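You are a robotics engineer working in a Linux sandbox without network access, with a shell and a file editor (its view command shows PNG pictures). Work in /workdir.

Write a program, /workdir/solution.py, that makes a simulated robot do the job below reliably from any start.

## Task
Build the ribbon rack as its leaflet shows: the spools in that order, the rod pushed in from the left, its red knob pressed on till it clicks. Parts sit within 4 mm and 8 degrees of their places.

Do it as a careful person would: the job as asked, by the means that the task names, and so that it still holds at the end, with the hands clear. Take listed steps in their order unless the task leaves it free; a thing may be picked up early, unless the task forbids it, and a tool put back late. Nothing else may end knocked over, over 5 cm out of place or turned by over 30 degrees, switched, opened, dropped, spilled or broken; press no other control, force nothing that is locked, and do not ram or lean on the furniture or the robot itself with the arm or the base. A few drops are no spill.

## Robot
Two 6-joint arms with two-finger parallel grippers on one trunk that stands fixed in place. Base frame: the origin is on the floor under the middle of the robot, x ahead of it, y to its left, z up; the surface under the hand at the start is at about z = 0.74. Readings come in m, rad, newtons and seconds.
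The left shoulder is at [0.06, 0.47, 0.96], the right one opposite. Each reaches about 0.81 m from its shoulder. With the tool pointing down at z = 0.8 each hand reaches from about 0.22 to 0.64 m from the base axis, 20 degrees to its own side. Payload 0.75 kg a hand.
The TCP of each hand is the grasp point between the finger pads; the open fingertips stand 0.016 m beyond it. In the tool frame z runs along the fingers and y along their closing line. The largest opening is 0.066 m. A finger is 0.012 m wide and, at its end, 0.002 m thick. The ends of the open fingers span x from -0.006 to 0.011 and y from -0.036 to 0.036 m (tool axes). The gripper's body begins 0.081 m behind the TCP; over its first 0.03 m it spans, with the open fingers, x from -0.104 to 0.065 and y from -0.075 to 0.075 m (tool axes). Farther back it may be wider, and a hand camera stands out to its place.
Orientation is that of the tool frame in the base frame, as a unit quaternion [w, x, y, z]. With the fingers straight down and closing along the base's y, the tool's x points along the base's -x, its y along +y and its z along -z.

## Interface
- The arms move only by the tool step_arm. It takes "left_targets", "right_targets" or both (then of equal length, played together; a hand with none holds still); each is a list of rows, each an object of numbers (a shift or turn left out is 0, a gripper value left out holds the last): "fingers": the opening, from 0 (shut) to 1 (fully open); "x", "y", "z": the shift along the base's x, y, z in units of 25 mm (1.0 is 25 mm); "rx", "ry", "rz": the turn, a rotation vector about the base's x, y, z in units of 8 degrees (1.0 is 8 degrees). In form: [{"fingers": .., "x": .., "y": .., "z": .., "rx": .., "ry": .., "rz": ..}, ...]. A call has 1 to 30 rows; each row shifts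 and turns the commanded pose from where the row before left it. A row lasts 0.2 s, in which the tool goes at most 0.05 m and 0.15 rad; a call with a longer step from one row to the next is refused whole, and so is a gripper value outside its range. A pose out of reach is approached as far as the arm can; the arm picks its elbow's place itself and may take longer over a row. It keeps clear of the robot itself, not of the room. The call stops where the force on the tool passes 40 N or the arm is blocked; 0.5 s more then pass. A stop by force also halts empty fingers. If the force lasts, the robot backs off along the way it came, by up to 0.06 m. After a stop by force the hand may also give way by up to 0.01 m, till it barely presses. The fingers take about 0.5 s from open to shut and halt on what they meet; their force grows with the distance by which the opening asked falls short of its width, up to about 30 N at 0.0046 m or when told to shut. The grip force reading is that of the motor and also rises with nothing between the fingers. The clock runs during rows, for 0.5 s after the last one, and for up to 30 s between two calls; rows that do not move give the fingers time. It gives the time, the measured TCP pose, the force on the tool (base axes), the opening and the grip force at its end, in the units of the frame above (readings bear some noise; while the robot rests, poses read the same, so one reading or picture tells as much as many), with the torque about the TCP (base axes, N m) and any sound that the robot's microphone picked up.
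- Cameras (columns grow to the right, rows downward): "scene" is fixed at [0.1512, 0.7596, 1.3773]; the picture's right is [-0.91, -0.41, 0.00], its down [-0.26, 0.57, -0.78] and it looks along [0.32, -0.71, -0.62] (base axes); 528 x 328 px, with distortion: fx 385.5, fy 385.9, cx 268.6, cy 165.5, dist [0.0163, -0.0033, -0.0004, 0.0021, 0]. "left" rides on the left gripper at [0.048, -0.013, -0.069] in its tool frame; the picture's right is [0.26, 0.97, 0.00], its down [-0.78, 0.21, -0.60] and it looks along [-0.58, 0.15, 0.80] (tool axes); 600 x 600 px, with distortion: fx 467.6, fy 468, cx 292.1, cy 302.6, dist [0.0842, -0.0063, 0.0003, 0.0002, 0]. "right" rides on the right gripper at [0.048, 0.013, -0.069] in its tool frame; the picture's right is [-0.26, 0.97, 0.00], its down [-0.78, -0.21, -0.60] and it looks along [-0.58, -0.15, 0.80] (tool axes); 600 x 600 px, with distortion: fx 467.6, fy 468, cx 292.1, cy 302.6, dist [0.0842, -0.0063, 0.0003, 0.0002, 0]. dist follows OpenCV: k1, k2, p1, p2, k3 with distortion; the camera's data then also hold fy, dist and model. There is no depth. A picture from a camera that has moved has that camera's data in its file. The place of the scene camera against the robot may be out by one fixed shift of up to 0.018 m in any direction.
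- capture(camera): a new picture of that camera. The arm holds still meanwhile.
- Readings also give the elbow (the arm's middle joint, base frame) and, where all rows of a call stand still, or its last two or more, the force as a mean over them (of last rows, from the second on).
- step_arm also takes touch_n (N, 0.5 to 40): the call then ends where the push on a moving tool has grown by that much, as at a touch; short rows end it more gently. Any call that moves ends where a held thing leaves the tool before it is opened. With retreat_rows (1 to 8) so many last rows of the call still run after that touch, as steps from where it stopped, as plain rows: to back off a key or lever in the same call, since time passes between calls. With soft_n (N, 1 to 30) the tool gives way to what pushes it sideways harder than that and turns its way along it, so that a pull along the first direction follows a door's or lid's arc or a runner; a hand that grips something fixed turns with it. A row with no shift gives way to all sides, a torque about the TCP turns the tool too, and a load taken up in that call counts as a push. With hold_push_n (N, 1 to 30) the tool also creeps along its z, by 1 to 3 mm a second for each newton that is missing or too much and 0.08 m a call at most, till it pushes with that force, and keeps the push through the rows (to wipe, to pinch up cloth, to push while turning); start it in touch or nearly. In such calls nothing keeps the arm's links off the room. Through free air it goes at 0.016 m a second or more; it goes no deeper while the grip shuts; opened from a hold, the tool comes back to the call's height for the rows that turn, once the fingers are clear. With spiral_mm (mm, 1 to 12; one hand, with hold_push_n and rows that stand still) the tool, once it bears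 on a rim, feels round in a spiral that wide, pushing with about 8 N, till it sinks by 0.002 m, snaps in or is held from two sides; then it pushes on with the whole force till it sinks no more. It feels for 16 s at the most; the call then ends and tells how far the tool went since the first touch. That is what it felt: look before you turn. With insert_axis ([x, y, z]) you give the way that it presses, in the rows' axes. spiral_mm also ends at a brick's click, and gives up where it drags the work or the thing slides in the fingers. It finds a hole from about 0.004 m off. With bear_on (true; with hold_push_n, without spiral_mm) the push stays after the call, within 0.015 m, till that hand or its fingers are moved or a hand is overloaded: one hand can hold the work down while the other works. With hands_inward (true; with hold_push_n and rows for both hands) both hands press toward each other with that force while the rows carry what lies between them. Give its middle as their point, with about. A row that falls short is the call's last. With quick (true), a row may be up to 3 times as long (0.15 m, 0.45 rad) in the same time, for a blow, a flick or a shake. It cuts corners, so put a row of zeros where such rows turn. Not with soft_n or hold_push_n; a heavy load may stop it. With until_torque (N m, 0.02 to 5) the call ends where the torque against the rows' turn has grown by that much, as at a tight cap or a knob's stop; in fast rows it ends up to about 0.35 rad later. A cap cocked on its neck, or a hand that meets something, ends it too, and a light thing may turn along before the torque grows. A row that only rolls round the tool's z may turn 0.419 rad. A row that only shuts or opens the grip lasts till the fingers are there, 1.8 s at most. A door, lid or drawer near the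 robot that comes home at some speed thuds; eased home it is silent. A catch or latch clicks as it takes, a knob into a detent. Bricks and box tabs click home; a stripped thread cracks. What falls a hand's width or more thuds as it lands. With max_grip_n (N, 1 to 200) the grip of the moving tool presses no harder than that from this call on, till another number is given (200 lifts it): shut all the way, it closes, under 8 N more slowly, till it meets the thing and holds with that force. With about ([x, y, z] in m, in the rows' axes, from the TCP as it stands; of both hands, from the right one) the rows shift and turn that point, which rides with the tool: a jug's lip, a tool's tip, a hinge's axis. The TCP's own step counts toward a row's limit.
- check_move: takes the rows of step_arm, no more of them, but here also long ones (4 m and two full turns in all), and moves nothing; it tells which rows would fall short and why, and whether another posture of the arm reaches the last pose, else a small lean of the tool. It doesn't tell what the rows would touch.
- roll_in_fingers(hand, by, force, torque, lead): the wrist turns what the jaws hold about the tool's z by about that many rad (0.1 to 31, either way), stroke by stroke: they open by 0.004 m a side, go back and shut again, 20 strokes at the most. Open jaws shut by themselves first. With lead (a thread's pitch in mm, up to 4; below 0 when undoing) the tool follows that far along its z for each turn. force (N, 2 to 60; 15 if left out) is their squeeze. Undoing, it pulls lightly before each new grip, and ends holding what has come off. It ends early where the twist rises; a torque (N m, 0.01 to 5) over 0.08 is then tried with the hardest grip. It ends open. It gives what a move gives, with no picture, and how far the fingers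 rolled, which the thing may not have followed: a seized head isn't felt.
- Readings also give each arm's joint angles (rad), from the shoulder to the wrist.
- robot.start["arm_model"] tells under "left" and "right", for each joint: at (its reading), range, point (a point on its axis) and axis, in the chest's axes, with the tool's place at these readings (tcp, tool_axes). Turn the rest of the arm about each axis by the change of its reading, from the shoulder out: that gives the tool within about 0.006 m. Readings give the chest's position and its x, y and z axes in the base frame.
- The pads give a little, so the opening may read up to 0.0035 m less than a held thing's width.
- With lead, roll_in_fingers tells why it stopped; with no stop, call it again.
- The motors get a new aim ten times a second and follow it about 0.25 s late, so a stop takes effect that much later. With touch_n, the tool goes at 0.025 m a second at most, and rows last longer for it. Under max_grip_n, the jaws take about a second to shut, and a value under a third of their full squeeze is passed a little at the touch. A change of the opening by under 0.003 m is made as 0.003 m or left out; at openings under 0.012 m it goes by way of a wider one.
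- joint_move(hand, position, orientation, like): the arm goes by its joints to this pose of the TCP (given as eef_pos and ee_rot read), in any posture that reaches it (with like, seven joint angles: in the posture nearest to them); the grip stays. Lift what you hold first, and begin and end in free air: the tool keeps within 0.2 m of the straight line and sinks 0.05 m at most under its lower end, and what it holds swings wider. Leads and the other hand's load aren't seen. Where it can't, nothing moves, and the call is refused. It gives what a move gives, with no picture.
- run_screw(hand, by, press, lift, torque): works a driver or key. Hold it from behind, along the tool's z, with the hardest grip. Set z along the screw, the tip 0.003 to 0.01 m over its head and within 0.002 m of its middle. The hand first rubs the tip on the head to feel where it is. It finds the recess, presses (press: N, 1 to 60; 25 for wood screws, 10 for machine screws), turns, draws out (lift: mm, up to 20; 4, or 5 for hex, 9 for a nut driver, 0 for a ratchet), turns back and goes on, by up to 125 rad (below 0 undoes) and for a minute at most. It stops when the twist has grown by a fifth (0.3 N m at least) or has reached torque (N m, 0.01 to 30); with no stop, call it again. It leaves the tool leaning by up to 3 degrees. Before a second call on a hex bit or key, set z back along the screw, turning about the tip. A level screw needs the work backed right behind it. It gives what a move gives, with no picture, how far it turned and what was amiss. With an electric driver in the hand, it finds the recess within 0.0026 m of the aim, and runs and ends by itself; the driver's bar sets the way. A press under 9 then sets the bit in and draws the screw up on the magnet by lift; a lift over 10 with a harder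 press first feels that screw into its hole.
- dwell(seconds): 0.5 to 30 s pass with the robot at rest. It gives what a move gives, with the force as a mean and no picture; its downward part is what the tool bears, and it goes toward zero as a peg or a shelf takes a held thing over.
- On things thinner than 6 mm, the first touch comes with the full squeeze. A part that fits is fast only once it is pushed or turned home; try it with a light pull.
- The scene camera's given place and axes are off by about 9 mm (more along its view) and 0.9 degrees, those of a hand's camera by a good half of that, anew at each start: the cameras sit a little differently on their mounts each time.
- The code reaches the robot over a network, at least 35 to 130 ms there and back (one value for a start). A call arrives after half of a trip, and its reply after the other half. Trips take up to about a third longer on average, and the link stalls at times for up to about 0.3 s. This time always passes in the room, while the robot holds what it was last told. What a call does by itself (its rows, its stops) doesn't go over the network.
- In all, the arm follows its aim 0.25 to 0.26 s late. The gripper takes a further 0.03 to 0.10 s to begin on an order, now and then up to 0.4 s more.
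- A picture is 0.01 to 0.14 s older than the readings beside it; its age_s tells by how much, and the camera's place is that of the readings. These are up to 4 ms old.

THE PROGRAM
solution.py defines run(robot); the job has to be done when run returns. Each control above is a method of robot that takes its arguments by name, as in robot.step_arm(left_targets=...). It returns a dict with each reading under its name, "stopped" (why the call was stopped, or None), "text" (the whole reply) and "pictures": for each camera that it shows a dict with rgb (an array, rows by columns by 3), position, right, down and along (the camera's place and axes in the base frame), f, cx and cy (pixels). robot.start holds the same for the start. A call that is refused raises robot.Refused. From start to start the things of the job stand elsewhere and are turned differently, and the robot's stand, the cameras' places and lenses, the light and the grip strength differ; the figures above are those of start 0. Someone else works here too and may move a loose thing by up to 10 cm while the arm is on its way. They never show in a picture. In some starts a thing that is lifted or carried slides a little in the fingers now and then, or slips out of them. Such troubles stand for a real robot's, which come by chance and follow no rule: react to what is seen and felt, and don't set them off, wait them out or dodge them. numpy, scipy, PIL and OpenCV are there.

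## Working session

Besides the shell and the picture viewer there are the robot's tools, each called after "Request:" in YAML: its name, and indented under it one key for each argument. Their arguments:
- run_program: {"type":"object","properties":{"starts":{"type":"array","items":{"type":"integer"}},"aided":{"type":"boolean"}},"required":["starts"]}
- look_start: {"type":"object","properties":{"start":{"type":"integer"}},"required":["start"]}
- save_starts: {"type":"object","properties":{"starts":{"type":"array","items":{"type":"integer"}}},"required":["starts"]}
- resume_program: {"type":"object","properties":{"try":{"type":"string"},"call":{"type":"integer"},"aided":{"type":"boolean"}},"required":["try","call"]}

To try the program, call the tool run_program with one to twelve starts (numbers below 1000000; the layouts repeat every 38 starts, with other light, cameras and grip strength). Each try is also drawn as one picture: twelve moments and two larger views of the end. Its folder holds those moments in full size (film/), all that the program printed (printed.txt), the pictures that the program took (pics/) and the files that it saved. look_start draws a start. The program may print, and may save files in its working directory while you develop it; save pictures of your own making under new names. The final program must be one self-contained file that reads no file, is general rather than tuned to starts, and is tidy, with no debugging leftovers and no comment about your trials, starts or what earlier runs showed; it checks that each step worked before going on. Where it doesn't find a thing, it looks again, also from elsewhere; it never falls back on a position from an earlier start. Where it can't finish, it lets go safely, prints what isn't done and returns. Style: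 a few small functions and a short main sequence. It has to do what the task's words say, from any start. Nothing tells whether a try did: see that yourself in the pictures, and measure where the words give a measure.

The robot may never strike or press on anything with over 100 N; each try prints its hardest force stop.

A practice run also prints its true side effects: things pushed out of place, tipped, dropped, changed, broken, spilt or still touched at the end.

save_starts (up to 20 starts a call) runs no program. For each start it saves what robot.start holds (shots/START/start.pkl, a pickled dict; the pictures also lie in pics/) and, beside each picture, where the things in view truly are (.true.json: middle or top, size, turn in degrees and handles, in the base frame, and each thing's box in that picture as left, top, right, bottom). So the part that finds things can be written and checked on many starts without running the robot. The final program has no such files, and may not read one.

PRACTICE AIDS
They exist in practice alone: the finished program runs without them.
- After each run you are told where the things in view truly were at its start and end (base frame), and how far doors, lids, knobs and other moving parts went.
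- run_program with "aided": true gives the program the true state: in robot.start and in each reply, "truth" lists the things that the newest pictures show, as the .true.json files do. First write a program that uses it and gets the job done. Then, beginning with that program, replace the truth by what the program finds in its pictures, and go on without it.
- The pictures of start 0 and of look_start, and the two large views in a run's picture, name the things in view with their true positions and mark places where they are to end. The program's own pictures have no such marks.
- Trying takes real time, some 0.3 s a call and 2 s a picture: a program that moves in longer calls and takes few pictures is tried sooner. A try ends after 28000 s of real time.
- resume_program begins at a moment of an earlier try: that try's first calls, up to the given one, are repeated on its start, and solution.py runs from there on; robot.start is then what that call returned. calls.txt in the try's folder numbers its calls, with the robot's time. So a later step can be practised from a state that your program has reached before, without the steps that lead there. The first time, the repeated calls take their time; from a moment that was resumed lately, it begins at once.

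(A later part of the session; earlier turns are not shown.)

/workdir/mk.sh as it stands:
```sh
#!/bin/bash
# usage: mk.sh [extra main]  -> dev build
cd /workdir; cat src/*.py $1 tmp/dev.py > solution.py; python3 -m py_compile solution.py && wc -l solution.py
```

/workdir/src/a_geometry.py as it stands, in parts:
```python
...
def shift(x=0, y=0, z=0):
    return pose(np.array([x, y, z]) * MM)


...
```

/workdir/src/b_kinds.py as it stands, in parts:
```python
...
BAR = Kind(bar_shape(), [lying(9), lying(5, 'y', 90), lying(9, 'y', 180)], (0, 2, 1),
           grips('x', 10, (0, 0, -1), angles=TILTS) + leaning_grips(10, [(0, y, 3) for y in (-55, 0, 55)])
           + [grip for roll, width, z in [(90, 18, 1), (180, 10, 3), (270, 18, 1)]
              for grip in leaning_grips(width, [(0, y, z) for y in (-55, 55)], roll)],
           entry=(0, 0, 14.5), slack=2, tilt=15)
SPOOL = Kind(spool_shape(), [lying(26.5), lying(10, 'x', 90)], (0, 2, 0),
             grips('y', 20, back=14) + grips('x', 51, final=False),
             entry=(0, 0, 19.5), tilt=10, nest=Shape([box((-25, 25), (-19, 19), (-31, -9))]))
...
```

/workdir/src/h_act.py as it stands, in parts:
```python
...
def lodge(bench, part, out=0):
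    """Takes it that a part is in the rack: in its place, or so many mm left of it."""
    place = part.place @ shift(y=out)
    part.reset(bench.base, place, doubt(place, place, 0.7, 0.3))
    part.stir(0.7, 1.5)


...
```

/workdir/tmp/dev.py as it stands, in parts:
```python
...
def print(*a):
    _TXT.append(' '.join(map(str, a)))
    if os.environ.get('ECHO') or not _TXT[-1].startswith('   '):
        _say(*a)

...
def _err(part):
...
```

Request:
run_program:
  starts: [2055,2060,2073,2081,2090,3068]
  aided: true

```text
start 2055: the program ran to its end; ended at 322 s after 146 calls; force stops 0; side effects: none; picture: runs/038_start2055/film.png
truly, at the start (base frame, m): end plate middle [0.421, -0.157, 0.779], turned -118.0 degrees; end plate middle [0.398, -0.2, 0.779], turned -118.0 degrees; measuring bar middle [0.289, -0.074, 0.749], turned -91.0 degrees; ribbon spool middle [0.547, -0.248, 0.771], turned 178.0 degrees; ribbon spool middle [0.55, -0.176, 0.771], turned 178.0 degrees; ribbon spool middle [0.546, -0.284, 0.771], turned 178.0 degrees; ribbon spool middle [0.549, -0.212, 0.771], turned 178.0 degrees; ribbon rod middle [0.333, 0.172, 0.748], turned 86.0 degrees; rod knob middle [0.397, 0.179, 0.751], turned -178.0 degrees; slotted holder middle [0.426, -0.187, 0.75], turned -118.0 degrees; ribbon rack base middle [0.493, -0.005, 0.762], turned -90.0 degrees; card reel holder middle [0.548, -0.23, 0.751], turned -92.0 degrees; spool pin middle [0.385, 0.39, 0.781], turned 0.0 degrees; ribbon rack leaflet middle [0.732, 0.03, 0.873], turned -82.0 degrees; spool pin middle [0.385, 0.43, 0.781], turned 0.0 degrees; cone holder middle [0.495, 0.385, 0.76], turned 0.0 degrees
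truly, at the end (base frame, m): 
UPRIGHT
SIDE (must flip)
UPSIDE DOWN
up -0.9941799379150258
calls 147 clock 321.6 real 534 cpu 112

start 2060: the program crashed; ended at 123 s after 41 calls; force stops 0; side effects: none; picture: runs/038_start2060/film.png
truly, at the start (base frame, m): end plate middle [0.296, -0.297, 0.779], turned -83.0 degrees; end plate middle [0.302, -0.345, 0.779], turned -83.0 degrees; measuring bar middle [0.267, -0.145, 0.749], turned -68.0 degrees; ribbon spool middle [0.457, -0.272, 0.771], turned -172.0 degrees; ribbon spool middle [0.447, -0.2, 0.771], turned -172.0 degrees; ribbon spool middle [0.463, -0.307, 0.771], turned -172.0 degrees; ribbon spool middle [0.452, -0.236, 0.771], turned -172.0 degrees; ribbon rod middle [0.222, 0.138, 0.748], turned 102.0 degrees; rod knob middle [0.412, 0.145, 0.751], turned 125.0 degrees; ribbon rack base middle [0.393, -0.055, 0.762], turned -90.0 degrees; slotted holder middle [0.317, -0.319, 0.75], turned -83.0 degrees; card reel holder middle [0.455, -0.254, 0.751], turned -82.0 degrees; ribbon rack leaflet middle [0.679, -0.031, 0.873], turned -86.0 degrees; spool pin middle [0.285, 0.34, 0.781], turned 0.0 degrees; cone holder middle [0.395, 0.335, 0.76], turned 0.0 degrees; spool pin middle [0.285, 0.38, 0.781], turned 0.0 degrees
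truly, at the end (base frame, m): end plate middle [0.296, -0.297, 0.779], turned -83.0 degrees; end plate middle [0.302, -0.345, 0.779], turned -83.0 degrees; measuring bar middle [0.201, -0.111, 0.749], turned -76.0 degrees; ribbon spool middle [0.457, -0.272, 0.771], turned -172.0 degrees; ribbon spool middle [0.447, -0.2, 0.771], turned -172.0 degrees; ribbon spool middle [0.463, -0.307, 0.771], turned -172.0 degrees; ribbon spool middle [0.452, -0.236, 0.771], turned -172.0 degrees; ribbon rod middle [0.222, 0.138, 0.748], turned 102.0 degrees; rod knob middle [0.412, 0.145, 0.751], turned 125.0 degrees; slotted holder middle [0.317, -0.319, 0.75], turned -83.0 degrees; card reel holder middle [0.455, -0.254, 0.751], turned -82.0 degrees; ribbon rack base middle [0.393, -0.055, 0.762], turned -90.0 degrees; spool pin middle [0.285, 0.38, 0.781], turned 0.0 degrees; spool pin middle [0.285, 0.34, 0.781], turned 0.0 degrees; cone holder middle [0.39, 0.415, 0.76], turned 0.0 degrees; pin holder middle [0.285, 0.38, 0.751], turned -90.0 degrees
UPRIGHT
calls 42 clock 122.7 real 215 cpu 50
Traceback (most recent call last):
  File "solution.py", line 1907, in run
    _run(_Robot(robot))
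    ~~~~^^^^^^^^^^^^^^^
  File "solution.py", line 1753, in run
    roll_over(bench, bar)
    ~~~~~~~~~^^^^^^^^^^^^
  File "solution.py", line 1424, in roll_over
    pick_up(bench, leg)
    ~~~~~~~^^^^^^^^^^^^
  File "solution.py", line 1406, in pick_up
    grasp(bench, arm, part, leg.take)
    ~~~~~^^^^^^^^^^^^^^^^^^^^^^^^^^^^
  File "solution.py", line 1888, in g
    return f(*a, **k)
  File "solution.py", line 1352, in grasp
    raise Trouble(f'the {part.name} was not gripped')
<run_path>.Trouble: the measuring bar was not gripped

start 2073: the program ran to its end; ended at 318 s after 138 calls; force stops 0; side effects: none; picture: runs/038_start2073/film.png
truly, at the start (base frame, m): end plate middle [0.308, -0.193, 0.779], turned -104.0 degrees; end plate middle [0.296, -0.239, 0.779], turned -104.0 degrees; measuring bar middle [0.27, 0.006, 0.749], turned 59.0 degrees; ribbon spool middle [0.449, -0.21, 0.771], turned 164.0 degrees; ribbon spool middle [0.469, -0.141, 0.771], turned 164.0 degrees; ribbon spool middle [0.44, -0.245, 0.771], turned 164.0 degrees; ribbon spool middle [0.459, -0.175, 0.771], turned 164.0 degrees; ribbon rod middle [0.3, 0.222, 0.748], turned 94.0 degrees; rod knob middle [0.372, 0.188, 0.751], turned 146.0 degrees; slotted holder middle [0.32, -0.22, 0.75], turned -104.0 degrees; ribbon rack base middle [0.443, 0.045, 0.762], turned -90.0 degrees; card reel holder middle [0.454, -0.193, 0.751], turned -106.0 degrees
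truly, at the end (base frame, m): end plate middle [0.296, -0.239, 0.779], turned -104.0 degrees; measuring bar middle [0.305, 0.024, 0.749], turned 60.0 degrees; ribbon spool middle [0.449, -0.21, 0.771], turned 164.0 degrees; ribbon spool middle [0.44, -0.245, 0.771], turned 164.0 degrees; ribbon spool middle [0.459, -0.175, 0.771], turned 164.0 degrees; ribbon rod middle [0.3, 0.222, 0.748], turned 94.0 degrees; rod knob middle [0.372, 0.188, 0.751], turned 146.0 degrees; ribbon rack base middle [0.443, 0.045, 0.762], turned -90.0 degrees; card reel holder middle [0.454, -0.193, 0.751], turned -106.0 degrees; slotted holder middle [0.32, -0.22, 0.75], turned -104.0 degrees; ribbon rack leaflet middle [0.695, -0.054, 0.873], turned -83.0 degrees; spool pin middle [0.335, 0.44, 0.781], turned 0.0 degrees; spool pin middle [0.335, 0.48, 0.781], turned 0.0 degrees
UPRIGHT
SIDE (must flip)
UPSIDE DOWN
up -0.9993144609134549
calls 139 clock 318.3 real 520 cpu 111

start 2081: the program ran to its end; ended at 285 s after 139 calls; force stops 0; side effects: none; picture: runs/038_start2081/film.png
truly, at the start (base frame, m): end plate middle [0.291, -0.181, 0.779], turned -76.0 degrees; end plate middle [0.303, -0.228, 0.779], turned -76.0 degrees; measuring bar middle [0.285, -0.028, 0.749], turned -127.0 degrees; ribbon spool middle [0.531, -0.213, 0.771], turned -163.0 degrees; ribbon spool middle [0.51, -0.145, 0.771], turned -163.0 degrees; ribbon spool middle [0.542, -0.248, 0.771], turned -163.0 degrees; ribbon spool middle [0.521, -0.179, 0.771], turned -163.0 degrees; ribbon rod middle [0.274, 0.271, 0.748], turned 99.0 degrees; rod knob middle [0.359, 0.233, 0.751], turned 140.0 degrees; slotted holder middle [0.315, -0.2, 0.75], turned -76.0 degrees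; ribbon rack base middle [0.443, 0.045, 0.762], turned -90.0 degrees; card reel holder middle [0.526, -0.196, 0.751], turned -73.0 degrees; spool pin middle [0.335, 0.44, 0.781], turned 0.0 degrees; cone holder middle [0.445, 0.435, 0.76], turned 0.0 degrees; spool pin middle [0.335, 0.48, 0.781], turned 0.0 degrees; pin holder middle [0.335, 0.48, 0.751], turned -90.0 degrees
truly, at the end (base frame, m): end plate middle [0.291, -0.181, 0.779], turned -76.0 degrees; end plate middle [0.303, -0.228, 0.779], turned -76.0 degrees; measuring bar middle [0.306, 0.018, 0.749], turned 119.0 degrees; ribbon spool middle [0.531, -0.213, 0.771], turned -163.0 degrees; ribbon spool middle [0.51, -0.145, 0.771], turned -163.0 degrees; ribbon spool middle [0.542, -0.248, 0.771], turned -163.0 degrees; ribbon spool middle [0.521, -0.179, 0.771], turned -163.0 degrees; ribbon rod middle [0.274, 0.271, 0.748], turned 99.0 degrees; rod knob middle [0.359, 0.233, 0.751], turned 140.0 degrees; slotted holder middle [0.315, -0.2, 0.75], turned -76.0 degrees; ribbon rack base middle [0.443, 0.045, 0.762], turned -90.0 degrees; card reel holder middle [0.526, -0.196, 0.751], turned -73.0 degrees
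UPRIGHT
SIDE (must flip)
UPSIDE DOWN
up -0.9988380656563811
calls 140 clock 284.3 real 454 cpu 88

start 2090: the program ran to its end; ended at 293 s after 143 calls; force stops 0; side effects: none; picture: runs/038_start2090/film.png
truly, at the start (base frame, m): end plate middle [0.315, -0.157, 0.779], turned -60.0 degrees; end plate middle [0.339, -0.198, 0.779], turned -60.0 degrees; measuring bar middle [0.37, 0.05, 0.749], turned 111.0 degrees; ribbon spool middle [0.448, -0.168, 0.771], turned 177.0 degrees; ribbon spool middle [0.452, -0.096, 0.771], turned 177.0 degrees; ribbon spool middle [0.446, -0.204, 0.771], turned 177.0 degrees; ribbon spool middle [0.45, -0.132, 0.771], turned 177.0 degrees; ribbon rod middle [0.302, 0.311, 0.748], turned 82.0 degrees; rod knob middle [0.452, 0.24, 0.751], turned 175.0 degrees; slotted holder middle [0.343, -0.168, 0.75], turned -60.0 degrees; card reel holder middle [0.449, -0.15, 0.751], turned -93.0 degrees; ribbon rack base middle [0.493, 0.095, 0.762], turned -90.0 degrees
truly, at the end (base frame, m): end plate middle [0.315, -0.157, 0.779], turned -60.0 degrees; end plate middle [0.339, -0.198, 0.779], turned -60.0 degrees; measuring bar middle [0.341, -0.041, 0.749], turned -60.0 degrees; ribbon spool middle [0.448, -0.168, 0.771], turned 177.0 degrees; ribbon spool middle [0.452, -0.096, 0.771], turned 177.0 degrees; ribbon spool middle [0.446, -0.204, 0.771], turned 177.0 degrees; ribbon spool middle [0.45, -0.132, 0.771], turned 177.0 degrees; ribbon rod middle [0.302, 0.311, 0.748], turned 82.0 degrees; rod knob middle [0.452, 0.24, 0.751], turned 175.0 degrees; card reel holder middle [0.449, -0.15, 0.751], turned -93.0 degrees; slotted holder middle [0.343, -0.168, 0.75], turned -60.0 degrees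; spool pin middle [0.385, 0.49, 0.781], turned 0.0 degrees; spool pin middle [0.385, 0.53, 0.781], turned 0.0 degrees; ribbon rack base middle [0.493, 0.095, 0.762], turned -90.0 degrees; spool pin middle [0.385, 0.57, 0.781], turned 0.0 degrees; pin holder middle [0.385, 0.53, 0.751], turned -90.0 degrees
UPRIGHT
SIDE (must flip)
UPSIDE DOWN
up -0.9948895454999355
calls 144 clock 293.4 real 483 cpu 100

start 3068: the program ran to its end; ended at 331 s after 146 calls; force stops 0; side effects: none; picture: runs/038_start3068/film.png
truly, at the start (base frame, m): end plate middle [0.3, -0.096, 0.779], turned -83.0 degrees; end plate middle [0.306, -0.144, 0.779], turned -83.0 degrees; measuring bar middle [0.218, 0.047, 0.749], turned -102.0 degrees; ribbon spool middle [0.539, -0.153, 0.771], turned -150.0 degrees; ribbon spool middle [0.503, -0.091, 0.771], turned -150.0 degrees; ribbon spool middle [0.557, -0.184, 0.771], turned -150.0 degrees; ribbon spool middle [0.521, -0.122, 0.771], turned -150.0 degrees; ribbon rod middle [0.233, 0.324, 0.748], turned 104.0 degrees; rod knob middle [0.298, 0.252, 0.751], turned 154.0 degrees; slotted holder middle [0.321, -0.118, 0.75], turned -83.0 degrees; card reel holder middle [0.53, -0.137, 0.751], turned -60.0 degrees; ribbon rack base middle [0.393, 0.095, 0.762], turned -90.0 degrees
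truly, at the end (base frame, m): end plate middle [0.3, -0.096, 0.779], turned -83.0 degrees; end plate middle [0.306, -0.144, 0.779], turned -83.0 degrees; measuring bar middle [0.43, 0.234, 0.749], turned 150.0 degrees; ribbon spool middle [0.539, -0.153, 0.771], turned -150.0 degrees; ribbon spool middle [0.503, -0.091, 0.771], turned -150.0 degrees; ribbon spool middle [0.557, -0.184, 0.771], turned -150.0 degrees; ribbon spool middle [0.521, -0.122, 0.771], turned -150.0 degrees; ribbon rod middle [0.233, 0.324, 0.748], turned 104.0 degrees; rod knob middle [0.298, 0.252, 0.751], turned 154.0 degrees; ribbon rack leaflet middle [0.647, 0.185, 0.873], turned -99.0 degrees; ribbon rack base middle [0.393, 0.095, 0.762], turned -90.0 degrees; cone holder middle [0.395, 0.485, 0.76], turned 0.0 degrees; cone holder middle [0.47, 0.535, 0.76], turned 0.0 degrees; spool pin middle [0.285, 0.49, 0.781], turned 0.0 degrees; cone holder middle [0.39, 0.565, 0.76], turned 0.0 degrees; spool pin middle [0.285, 0.53, 0.781], turned 0.0 degrees
UPRIGHT
SIDE (must flip)
UPSIDE DOWN
up -0.9946330994266219
calls 147 clock 330.9 real 531 cpu 111
```

```bash
cd /workdir; for r in runs/038_*; do echo "#### $r"; awk '/^UPRIGHT/{f=1} f' $r/log.txt | grep -E "notches|gripped" | sed -e 's/  */ /g' | cut -c1-100 | tr '\n' '|'; echo; done; awk '/== locate.*bar/{f=1} f' runs/038_start2060/log.txt | sed -e 's/  */ /g' | cut -c1-190 | grep -v -E "plate|spool|base" | head -40
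```

```text
#### runs/038_start2055
 notches [0.59 0.05] -0.58 1.0| gripped 0.0093 [-0.2 0.7 1.8 -0.1 -0.2 0.3]| gripped 0.017 [-0.4 0.9 -0.3 -0.3 -0.3 0.2]| notches [0.04 0.96] -0.83 0.0| gripped 0.017 [ 0.5 -0.1 -0.2 0.1 -0.1 0.2]| gripped 0.0093 [-0.2 -0.5 -0.6 -0. 0.1 0.1]| notches [0.65 0.02] 0.62 -0.99|
#### runs/038_start2060
 notches [0.65 0.06] -0.59 1.0| gripped 0.0 [ 0.1 2.3 0.5 -0.3 0.4 0.2]|
#### runs/038_start2073
 notches [0.82 0.05] 0.6 1.0| gripped 0.0088 [-0. 2.4 0.1 -0.4 0. 0.3]| gripped 0.017 [-0.3 1.5 0.9 0. 0. 0.1]| notches [0.04 0.71] -0.81 0.0| gripped 0.0168 [ 0.9 2.1 0.7 -0.7 -0.3 0.6]| gripped 0.0092 [-0.2 0.1 -0.4 0. -0.1 -0.3]| notches [0.02 0.38] -0.5 1.0|
#### runs/038_start2081
 notches [0.94 0.06] 0.64 1.0| gripped 0.0089 [ 2.9 -0.5 -0.3 0.2 0.8 0.2]| gripped 0.0172 [-0.4 1.1 0.7 -0. 0.2 -0.4]| notches [0.01 0.66] -0.77 0.0| gripped 0.0172 [ 0.4 1.2 -1.9 -0.3 0.2 -0. ]| gripped 0.0096 [ 0.6 1.6 -0.5 0.2 -0.3 0. ]| notches [0.72 0.02] 0.62 -1.0|
#### runs/038_start2090
 notches [0.75 0.03] -0.6 1.0| gripped 0.0087 [-0.2 0.5 -0.1 0.2 0.1 -0.1]| gripped 0.0168 [-0.2 0.8 -0.5 0. -0.1 -0.4]| notches [0.05 1.07] -0.81 -0.0| gripped 0.0168 [-0.7 -0.4 0.3 0.1 0.4 -0.3]| gripped 0.0092 [ 0.5 -1.4 1.4 0.2 0.6 0.1]| notches [0.14 0.51] 0.47 0.99|
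#### runs/038_start3068
 notches [0.33 0.07] -0.55 1.0| gripped 0.009 [ 0.3 -0.4 0.3 0.2 -0.3 -0.2]| gripped 0.0181 [-0.3 -0.8 0.2 0.2 -0. -0.2]| notches [0.12 0.35] -0.82 0.0| gripped 0.017 [ 0.4 -0.3 -1.3 -0.4 0. 0.2]| gripped 0.0094 [ 0.1 -0.3 -0.2 -0. 0.1 -0.2]| notches [0.06 0.74] 0.66 0.99|
 == locate #18 t=83 measuring bar
 ov9 #21 r rod ok m 1.00 d 1.00 sh 0.39 su 0 step [ 0.3 -0.1 -0.1 0. -0. 0. ] at [224.2 138.8 747.3] yaw 102.0 ERR [ 2.2 0.8 -0.7] (yaw 102.0 tilt 92)
 ov9 #21 r measuring bar ok m 0.92 d 0.97 sh 1.00 su 0 step [-0. 0. -0.2 -0.1 0.2 -0. ] at [ 272.7 -143.5 748.9] yaw 112.9 ERR [ 5.7 1.5 -0.1] (yaw -68.0 tilt 0)
UPRIGHT
 ov10 #23 r measuring bar ok m 0.95 d 0.97 sh 0.44 su 0 step [-0.1 0. -0.2 0. -0.2 -0.1] at [ 272.5 -143.4 748.9] yaw 112.8 ERR [ 5.5 1.6 -0.1] (yaw -68.0 tilt 0)
 notches [0.65 0.06] -0.59 1.0
 leg measuring bar right 0.5 True
 == grasp #23 t=102 right measuring bar w 0.01 tcp [ 296. -198. 764.] yaw -67 tilt -0 lean -0
 ov11 #25 r measuring bar ok m 0.87 d 0.92 sh 0.44 su 1 step [-0.5 2.2 0.9 -0. -0.1 0.2] at [ 272.3 -141.2 748.8] yaw 112.6 ERR [ 5.3 3.8 -0.2] (yaw -68.0 tilt 0)
 ov12 #27 r measuring bar ok m 0.66 d 0.86 sh 0.30 su 0 step [-0.1 -0.5 1.1 0.1 0.2 -0.1] at [ 272.9 -141.1 748.8] yaw 112.7 ERR [ 5.9 3.9 -0.2] (yaw -68.0 tilt 0)
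 feed [-1.4 -1. 33.2]
 feed [-0.6 0. 30.1]
 feed [ 0.9 0.3 26.8]
 feed [ 1.7 1.9 24.6]
 feed [ 1.9 1.6 23.8]
 feed [ 0.8 -0.1 22.1]
 feed [ 0.2 -0.1 20.5]
 feed [ 0.2 -0.4 17.7]
 feed [-0.8 0.3 14.8]
 feed [-1. 0.4 11.2]
 feed [-1.6 -1.4 7.1]
 feed [-0.9 -1.1 4.5]
 feed [ 0.6 -0.5 2.1]
 gripped 0.0 [ 0.1 2.3 0.5 -0.3 0.4 0.2]
```

```bash
cd /workdir; cat > tmp/main_high.py <<'E'


# ---- dev: the bar is left standing high; then it is reseated with a biased aim
LIMIT = 900
_put0, _reseat0, _D = put, reseat, {}


def put(bench, leg):
    part = leg.part
    if part.kind is not BAR or _D:
        return _put0(bench, leg)
    _D['sign'] = np.random.default_rng(int(bench.robot.start['pictures']['left']['rgb'].astype(np.int64).sum())).choice([-1, 1])
    place, BAR.slack = part.place, 9
    part.place = place @ shift(y=3.8 * _D['sign'])
    _put0(bench, leg)
    part.place, BAR.slack = place, 2
    lodge(bench, part)


def reseat(bench, leg):
    print('RESEAT', leg.part.name, _err(leg.part))
    place = leg.part.place
    if 'done' not in _D:
        _D['done'] = 1
        leg.part.place = place @ shift(y=2.5 * _D['sign'])
    try:
        _reseat0(bench, leg)
    finally:
        leg.part.place = place


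_build0 = build_in


def build_in(bench, part):
    if part.kind is SPOOL:
        raise SystemExit('bar done')
    return _build0(bench, part)
E
./mk.sh tmp/main_high.py
```

```text
1970 solution.py
```

Request:
run_program:
  starts: [2054,2060,2062,2069,2081,3066]
  aided: true

```text
start 2054: the program crashed; ended at 323 s after 203 calls; force stops 0; side effects: none; picture: runs/039_start2054/film.png
truly, at the start (base frame, m): end plate middle [0.289, -0.129, 0.779], turned -77.0 degrees; end plate middle [0.299, -0.175, 0.779], turned -77.0 degrees; measuring bar middle [0.285, 0.011, 0.749], turned 122.0 degrees; ribbon spool middle [0.488, -0.135, 0.771], turned 179.0 degrees; ribbon spool middle [0.488, -0.063, 0.771], turned 179.0 degrees; ribbon spool middle [0.487, -0.171, 0.771], turned 179.0 degrees; ribbon spool middle [0.488, -0.099, 0.771], turned 179.0 degrees; ribbon rod middle [0.285, 0.347, 0.748], turned 96.0 degrees; rod knob middle [0.3, 0.196, 0.751], turned -169.0 degrees; ribbon rack base middle [0.443, 0.095, 0.762], turned -90.0 degrees; slotted holder middle [0.312, -0.148, 0.75], turned -77.0 degrees; ribbon rack leaflet middle [0.671, 0.235, 0.873], turned -104.0 degrees; spool pin middle [0.335, 0.49, 0.781], turned 0.0 degrees; cone holder middle [0.445, 0.485, 0.76], turned 0.0 degrees; card reel holder middle [0.488, -0.117, 0.751], turned -91.0 degrees; spool pin middle [0.335, 0.53, 0.781], turned 0.0 degrees
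truly, at the end (base frame, m): end plate middle [0.437, 0.01, 0.779], turned -90.0 degrees; end plate middle [0.437, 0.18, 0.779], turned -90.0 degrees; measuring bar middle [0.404, 0.097, 0.781], turned 90.0 degrees; ribbon spool middle [0.488, -0.135, 0.771], turned 179.0 degrees; ribbon spool middle [0.488, -0.063, 0.771], turned 179.0 degrees; ribbon spool middle [0.487, -0.171, 0.771], turned 179.0 degrees; ribbon spool middle [0.488, -0.099, 0.771], turned 179.0 degrees; ribbon rod middle [0.285, 0.347, 0.748], turned 96.0 degrees; rod knob middle [0.3, 0.196, 0.751], turned -169.0 degrees; ribbon rack base middle [0.443, 0.095, 0.762], turned -90.0 degrees; slotted holder middle [0.312, -0.15, 0.75], turned -78.0 degrees; card reel holder middle [0.488, -0.117, 0.751], turned -91.0 degrees; ribbon rack leaflet middle [0.671, 0.235, 0.873], turned -104.0 degrees; cone holder middle [0.445, 0.485, 0.76], turned 0.0 degrees; spool pin middle [0.335, 0.49, 0.781], turned 0.0 degrees
calls 204 clock 322.8 real 460 cpu 67
bar done

start 2060: the program crashed; ended at 375 s after 229 calls; force stops 0; side effects: none; picture: runs/039_start2060/film.png
truly, at the start (base frame, m): end plate middle [0.296, -0.297, 0.779], turned -83.0 degrees; end plate middle [0.302, -0.345, 0.779], turned -83.0 degrees; measuring bar middle [0.267, -0.145, 0.749], turned -68.0 degrees; ribbon spool middle [0.457, -0.272, 0.771], turned -172.0 degrees; ribbon spool middle [0.447, -0.2, 0.771], turned -172.0 degrees; ribbon spool middle [0.463, -0.307, 0.771], turned -172.0 degrees; ribbon spool middle [0.452, -0.236, 0.771], turned -172.0 degrees; ribbon rod middle [0.222, 0.138, 0.748], turned 102.0 degrees; rod knob middle [0.412, 0.145, 0.751], turned 125.0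 degrees; ribbon rack base middle [0.393, -0.055, 0.762], turned -90.0 degrees; slotted holder middle [0.317, -0.319, 0.75], turned -83.0 degrees; card reel holder middle [0.455, -0.254, 0.751], turned -82.0 degrees; ribbon rack leaflet middle [0.679, -0.031, 0.873], turned -86.0 degrees; spool pin middle [0.285, 0.34, 0.781], turned 0.0 degrees; cone holder middle [0.395, 0.335, 0.76], turned 0.0 degrees; spool pin middle [0.285, 0.38, 0.781], turned 0.0 degrees
truly, at the end (base frame, m): end plate middle [0.387, 0.061, 0.761], turned -90.0 degrees; end plate middle [0.39, -0.141, 0.779], turned -90.0 degrees; measuring bar middle [0.356, -0.055, 0.773], turned -89.0 degrees; ribbon spool middle [0.457, -0.272, 0.771], turned -172.0 degrees; ribbon spool middle [0.447, -0.2, 0.771], turned -172.0 degrees; ribbon spool middle [0.463, -0.307, 0.771], turned -172.0 degrees; ribbon spool middle [0.452, -0.236, 0.771], turned -172.0 degrees; ribbon rod middle [0.222, 0.138, 0.748], turned 102.0 degrees; rod knob middle [0.412, 0.145, 0.751], turned 125.0 degrees; ribbon rack base middle [0.396, -0.055, 0.762], turned -90.0 degrees; slotted holder middle [0.315, -0.322, 0.75], turned -84.0 degrees; card reel holder middle [0.455, -0.254, 0.751], turned -82.0 degrees; ribbon rack leaflet middle [0.679, -0.031, 0.873], turned -86.0 degrees; cone holder middle [0.395, 0.335, 0.76], turned 0.0 degrees; spool pin middle [0.285, 0.34, 0.781], turned 0.0 degrees; spool pin middle [0.285, 0.38, 0.781], turned 0.0 degrees
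The measuring bar was not seen in its place.
calls 230 clock 374.6 real 535 cpu 76
bar done

start 2062: the program crashed; ended at 329 s after 204 calls; force stops 0; side effects: none; picture: runs/039_start2062/film.png
truly, at the start (base frame, m): end plate middle [0.339, -0.234, 0.779], turned -112.0 degrees; end plate middle [0.321, -0.279, 0.779], turned -112.0 degrees; measuring bar middle [0.399, -0.029, 0.749], turned -84.0 degrees; ribbon spool middle [0.501, -0.252, 0.771], turned 150.0 degrees; ribbon spool middle [0.537, -0.19, 0.771], turned 150.0 degrees; ribbon spool middle [0.483, -0.283, 0.771], turned 150.0 degrees; ribbon spool middle [0.519, -0.221, 0.771], turned 150.0 degrees; ribbon rod middle [0.307, 0.153, 0.748], turned 107.0 degrees; rod knob middle [0.427, 0.137, 0.751], turned 138.0 degrees; slotted holder middle [0.347, -0.263, 0.75], turned -112.0 degrees; card reel holder middle [0.51, -0.236, 0.751], turned -120.0 degrees; ribbon rack base middle [0.493, -0.005, 0.762], turned -90.0 degrees; spool pin middle [0.385, 0.39, 0.781], turned 0.0 degrees
truly, at the end (base frame, m): end plate middle [0.487, 0.08, 0.779], turned -90.0 degrees; end plate middle [0.487, -0.09, 0.779], turned -90.0 degrees; measuring bar middle [0.454, -0.004, 0.776], turned -90.0 degrees; ribbon spool middle [0.501, -0.252, 0.771], turned 150.0 degrees; ribbon spool middle [0.537, -0.19, 0.771], turned 150.0 degrees; ribbon spool middle [0.483, -0.283, 0.771], turned 150.0 degrees; ribbon spool middle [0.519, -0.221, 0.771], turned 150.0 degrees; ribbon rod middle [0.307, 0.153, 0.748], turned 107.0 degrees; rod knob middle [0.427, 0.137, 0.751], turned 138.0 degrees; ribbon rack base middle [0.493, -0.005, 0.762], turned -90.0 degrees; card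 reel holder middle [0.51, -0.236, 0.751], turned -120.0 degrees; slotted holder middle [0.345, -0.267, 0.75], turned -112.0 degrees; ribbon rack leaflet middle [0.757, 0.044, 0.873], turned -101.0 degrees; spool pin middle [0.385, 0.39, 0.781], turned 0.0 degrees; spool pin middle [0.385, 0.43, 0.781], turned 0.0 degrees; cone holder middle [0.495, 0.385, 0.76], turned 0.0 degrees
calls 205 clock 328.8 real 490 cpu 74
bar done

start 2069: the program crashed; ended at 412 s after 249 calls; force stops 0; side effects: none; picture: runs/039_start2069/film.png
truly, at the start (base frame, m): end plate middle [0.327, -0.21, 0.779], turned -75.0 degrees; end plate middle [0.339, -0.256, 0.779], turned -75.0 degrees; measuring bar middle [0.366, -0.059, 0.749], turned -110.0 degrees; ribbon spool middle [0.579, -0.271, 0.771], turned -173.0 degrees; ribbon spool middle [0.57, -0.2, 0.771], turned -173.0 degrees; ribbon spool middle [0.583, -0.307, 0.771], turned -173.0 degrees; ribbon spool middle [0.575, -0.236, 0.771], turned -173.0 degrees; ribbon rod middle [0.306, 0.164, 0.748], turned 98.0 degrees; rod knob middle [0.459, 0.166, 0.751], turned 119.0 degrees; slotted holder middle [0.351, -0.228, 0.75], turned -75.0 degrees; ribbon rack base middle [0.493, -0.005, 0.762], turned -90.0 degrees; card reel holder middle [0.577, -0.253, 0.751], turned -83.0 degrees; spool pin middle [0.385, 0.39, 0.781], turned 0.0 degrees; cone holder middle [0.495, 0.385, 0.76], turned 0.0 degrees; pin holder middle [0.385, 0.43, 0.751], turned -90.0 degrees
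truly, at the end (base frame, m): end plate middle [0.486, -0.09, 0.779], turned -90.0 degrees; end plate middle [0.488, 0.08, 0.779], turned -90.0 degrees; measuring bar middle [0.453, -0.006, 0.776], turned -91.0 degrees; ribbon spool middle [0.579, -0.271, 0.771], turned -173.0 degrees; ribbon spool middle [0.57, -0.2, 0.771], turned -173.0 degrees; ribbon spool middle [0.583, -0.307, 0.771], turned -173.0 degrees; ribbon spool middle [0.575, -0.236, 0.771], turned -173.0 degrees; ribbon rod middle [0.306, 0.164, 0.748], turned 98.0 degrees; rod knob middle [0.459, 0.166, 0.751], turned 119.0 degrees; ribbon rack base middle [0.493, -0.005, 0.762], turned -91.0 degrees; slotted holder middle [0.35, -0.23, 0.75], turned -76.0 degrees; card reel holder middle [0.577, -0.253, 0.751], turned -83.0 degrees; ribbon rack leaflet middle [0.774, -0.026, 0.873], turned -88.0 degrees; spool pin middle [0.385, 0.39, 0.781], turned 0.0 degrees; spool pin middle [0.385, 0.43, 0.781], turned 0.0 degrees; pin holder middle [0.385, 0.43, 0.751], turned -90.0 degrees
The measuring bar was not seen in its place.
RESEAT measuring bar at [456.2  -6.4 780.3] yaw 89.0 ERR [ 2.2  0.6 -0.7] (yaw -91.0 tilt 0)
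calls 250 clock 411.9 real 596 cpu 95
bar done

start 2081: the program crashed; ended at 326 s after 212 calls; force stops 0; side effects: none; picture: runs/039_start2081/film.png
truly, at the start (base frame, m): end plate middle [0.291, -0.181, 0.779], turned -76.0 degrees; end plate middle [0.303, -0.228, 0.779], turned -76.0 degrees; measuring bar middle [0.285, -0.028, 0.749], turned -127.0 degrees; ribbon spool middle [0.531, -0.213, 0.771], turned -163.0 degrees; ribbon spool middle [0.51, -0.145, 0.771], turned -163.0 degrees; ribbon spool middle [0.542, -0.248, 0.771], turned -163.0 degrees; ribbon spool middle [0.521, -0.179, 0.771], turned -163.0 degrees; ribbon rod middle [0.274, 0.271, 0.748], turned 99.0 degrees; rod knob middle [0.359, 0.233, 0.751], turned 140.0 degrees; slotted holder middle [0.315, -0.2, 0.75], turned -76.0 degrees; ribbon rack base middle [0.443, 0.045, 0.762], turned -90.0 degrees; card reel holder middle [0.526, -0.196, 0.751], turned -73.0 degrees; spool pin middle [0.335, 0.44, 0.781], turned 0.0 degrees; cone holder middle [0.445, 0.435, 0.76], turned 0.0 degrees; spool pin middle [0.335, 0.48, 0.781], turned 0.0 degrees; pin holder middle [0.335, 0.48, 0.751], turned -90.0 degrees
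truly, at the end (base frame, m): end plate middle [0.437, -0.04, 0.779], turned -89.0 degrees; end plate middle [0.437, 0.13, 0.779], turned -89.0 degrees; measuring bar middle [0.403, 0.04, 0.781], turned -90.0 degrees; ribbon spool middle [0.531, -0.213, 0.771], turned -163.0 degrees; ribbon spool middle [0.51, -0.145, 0.771], turned -163.0 degrees; ribbon spool middle [0.542, -0.248, 0.771], turned -163.0 degrees; ribbon spool middle [0.521, -0.179, 0.771], turned -163.0 degrees; ribbon rod middle [0.274, 0.271, 0.748], turned 99.0 degrees; rod knob middle [0.359, 0.233, 0.751], turned 140.0 degrees; ribbon rack base middle [0.443, 0.045, 0.762], turned -90.0 degrees; slotted holder middle [0.314, -0.202, 0.75], turned -76.0 degrees; card reel holder middle [0.526, -0.196, 0.751], turned -73.0 degrees; ribbon rack leaflet middle [0.755, 0.124, 0.873], turned -92.0 degrees; cone holder middle [0.445, 0.435, 0.76], turned 0.0 degrees; spool pin middle [0.335, 0.44, 0.781], turned 0.0 degrees; spool pin middle [0.335, 0.48, 0.781], turned 0.0 degrees
calls 213 clock 325.7 real 488 cpu 74
bar done

start 3066: the program crashed; ended at 358 s after 215 calls; force stops 0; side effects: none; picture: runs/039_start3066/film.png
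truly, at the start (base frame, m): end plate middle [0.43, -0.095, 0.779], turned -114.0 degrees; end plate middle [0.41, -0.139, 0.779], turned -114.0 degrees; measuring bar middle [0.321, 0.003, 0.749], turned -86.0 degrees; ribbon spool middle [0.595, -0.167, 0.771], turned -179.0 degrees; ribbon spool middle [0.594, -0.095, 0.771], turned -179.0 degrees; ribbon spool middle [0.595, -0.203, 0.771], turned -179.0 degrees; ribbon spool middle [0.594, -0.131, 0.771], turned -179.0 degrees; ribbon rod middle [0.321, 0.273, 0.748], turned 98.0 degrees; rod knob middle [0.4, 0.182, 0.751], turned 174.0 degrees; ribbon rack base middle [0.493, 0.095, 0.762], turned -90.0 degrees; slotted holder middle [0.437, -0.125, 0.75], turned -114.0 degrees; spool pin middle [0.385, 0.49, 0.781], turned 0.0 degrees
truly, at the end (base frame, m): end plate middle [0.488, 0.18, 0.779], turned -90.0 degrees; end plate middle [0.487, 0.01, 0.779], turned -90.0 degrees; measuring bar middle [0.454, 0.095, 0.776], turned -90.0 degrees; ribbon spool middle [0.595, -0.167, 0.771], turned -179.0 degrees; ribbon spool middle [0.594, -0.095, 0.771], turned -179.0 degrees; ribbon spool middle [0.595, -0.203, 0.771], turned -179.0 degrees; ribbon spool middle [0.594, -0.131, 0.771], turned -179.0 degrees; ribbon rod middle [0.321, 0.273, 0.748], turned 98.0 degrees; rod knob middle [0.4, 0.182, 0.751], turned 174.0 degrees; ribbon rack base middle [0.494, 0.095, 0.762], turned -90.0 degrees; slotted holder middle [0.436, -0.127, 0.75], turned -114.0 degrees; card reel holder middle [0.594, -0.149, 0.751], turned -89.0 degrees; ribbon rack leaflet middle [0.776, 0.06, 0.873], turned -81.0 degrees; cone holder middle [0.495, 0.485, 0.76], turned 0.0 degrees; spool pin middle [0.385, 0.49, 0.781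], turned 0.0 degrees; pin holder middle [0.385, 0.53, 0.751], turned -90.0 degrees
on rim right end plate [ 2.2  2.3 12.5]
Trouble: the measuring bar is not where it was expected
calls 216 clock 357.4 real 526 cpu 88
bar done
```

```bash
cd /workdir; for r in runs/039_*; do echo "#### $r"; awk '/== put.*measuring/{f=1} f' $r/log.txt | grep -E "RESEAT|gripped|down|Trouble|lies meas|!!|on rim|not seen" | sed -e 's/  */ /g' | cut -c1-130; done
```

```text
#### runs/039_start2054
 down [ 0.4 -1.5 3.6] 3.6
 lies measuring bar [ 1.3 -0.3 0.1 -0.5 -2.4 0.2]
#### runs/039_start2060
 down [0.6 2.2 4.4] 5.1
 lies measuring bar [ 2.3 -0.8 2.3 -0.6 -3.7 -0.8]
 lies measuring bar [ 1.6 -0.5 2.6 0.3 -3.9 -0.1]
 lies measuring bar [ 2.8 -1.2 3.3 -0.4 -10.4 0.1]
 lies measuring bar [ 3. -2. 3.4 0.4 -11.6 0.2]
 lies measuring bar [ 2.4 -0.8 3.2 0.8 -10.3 0.1]
 lies measuring bar [ 3.5 -1.3 3.1 0.5 -14. 0.3]
The measuring bar was not seen in its place.
 gripped 0.0092 [-1.2 -1.6 0.9 0.2 -0.3 0.1]
 down [-0.9 1.2 -1.3] -0.0
 lies measuring bar [ 0.6 0.1 -0.7 -0.3 -5.6 0.3]
#### runs/039_start2062
 down [0.1 4.3 0.3] 1.3
 lies measuring bar [ 0.4 0.2 -0.4 0.7 -2.5 0.4]
#### runs/039_start2069
 down [0.7 1.5 3.9] 4.1
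 lies measuring bar [ 2.3 -2.7 2.4 -0.4 -3. -0.4]
 lies measuring bar [ 1.1 -2.4 3.1 0.7 -3.2 -0.2]
 lies measuring bar [ 1.2 -2.1 3.7 -0.4 -3.5 -0.3]
 lies measuring bar [ 0.9 -2.5 3.4 -0.2 0.1 0. ]
 lies measuring bar [ 0.7 -2.1 3.5 -0. 0.7 0. ]
 lies measuring bar [ 1.2 -2. 4. -0.4 -2.4 -0.3]
The measuring bar was not seen in its place.
RESEAT measuring bar at [456.2 -6.4 780.3] yaw 89.0 ERR [ 2.2 0.6 -0.7] (yaw -91.0 tilt 0)
 gripped 0.0092 [-0.1 0.2 0.7 -0.1 -0.1 -0. ]
 down [-0.1 1.5 -0.9] -0.9
 lies measuring bar [ 0.2 -1. -0.7 0.3 -2.5 0.3]
#### runs/039_start2081
 down [1.2 0. 4.8] 4.9
 lies measuring bar [ 0.9 -0. 0.1 0.4 -0.2 0.2]
#### runs/039_start3066
 down [0.6 2.5 3.6] 4.1
 lies measuring bar [-0. 0.2 -0.3 0.3 -0. 0.2]
```

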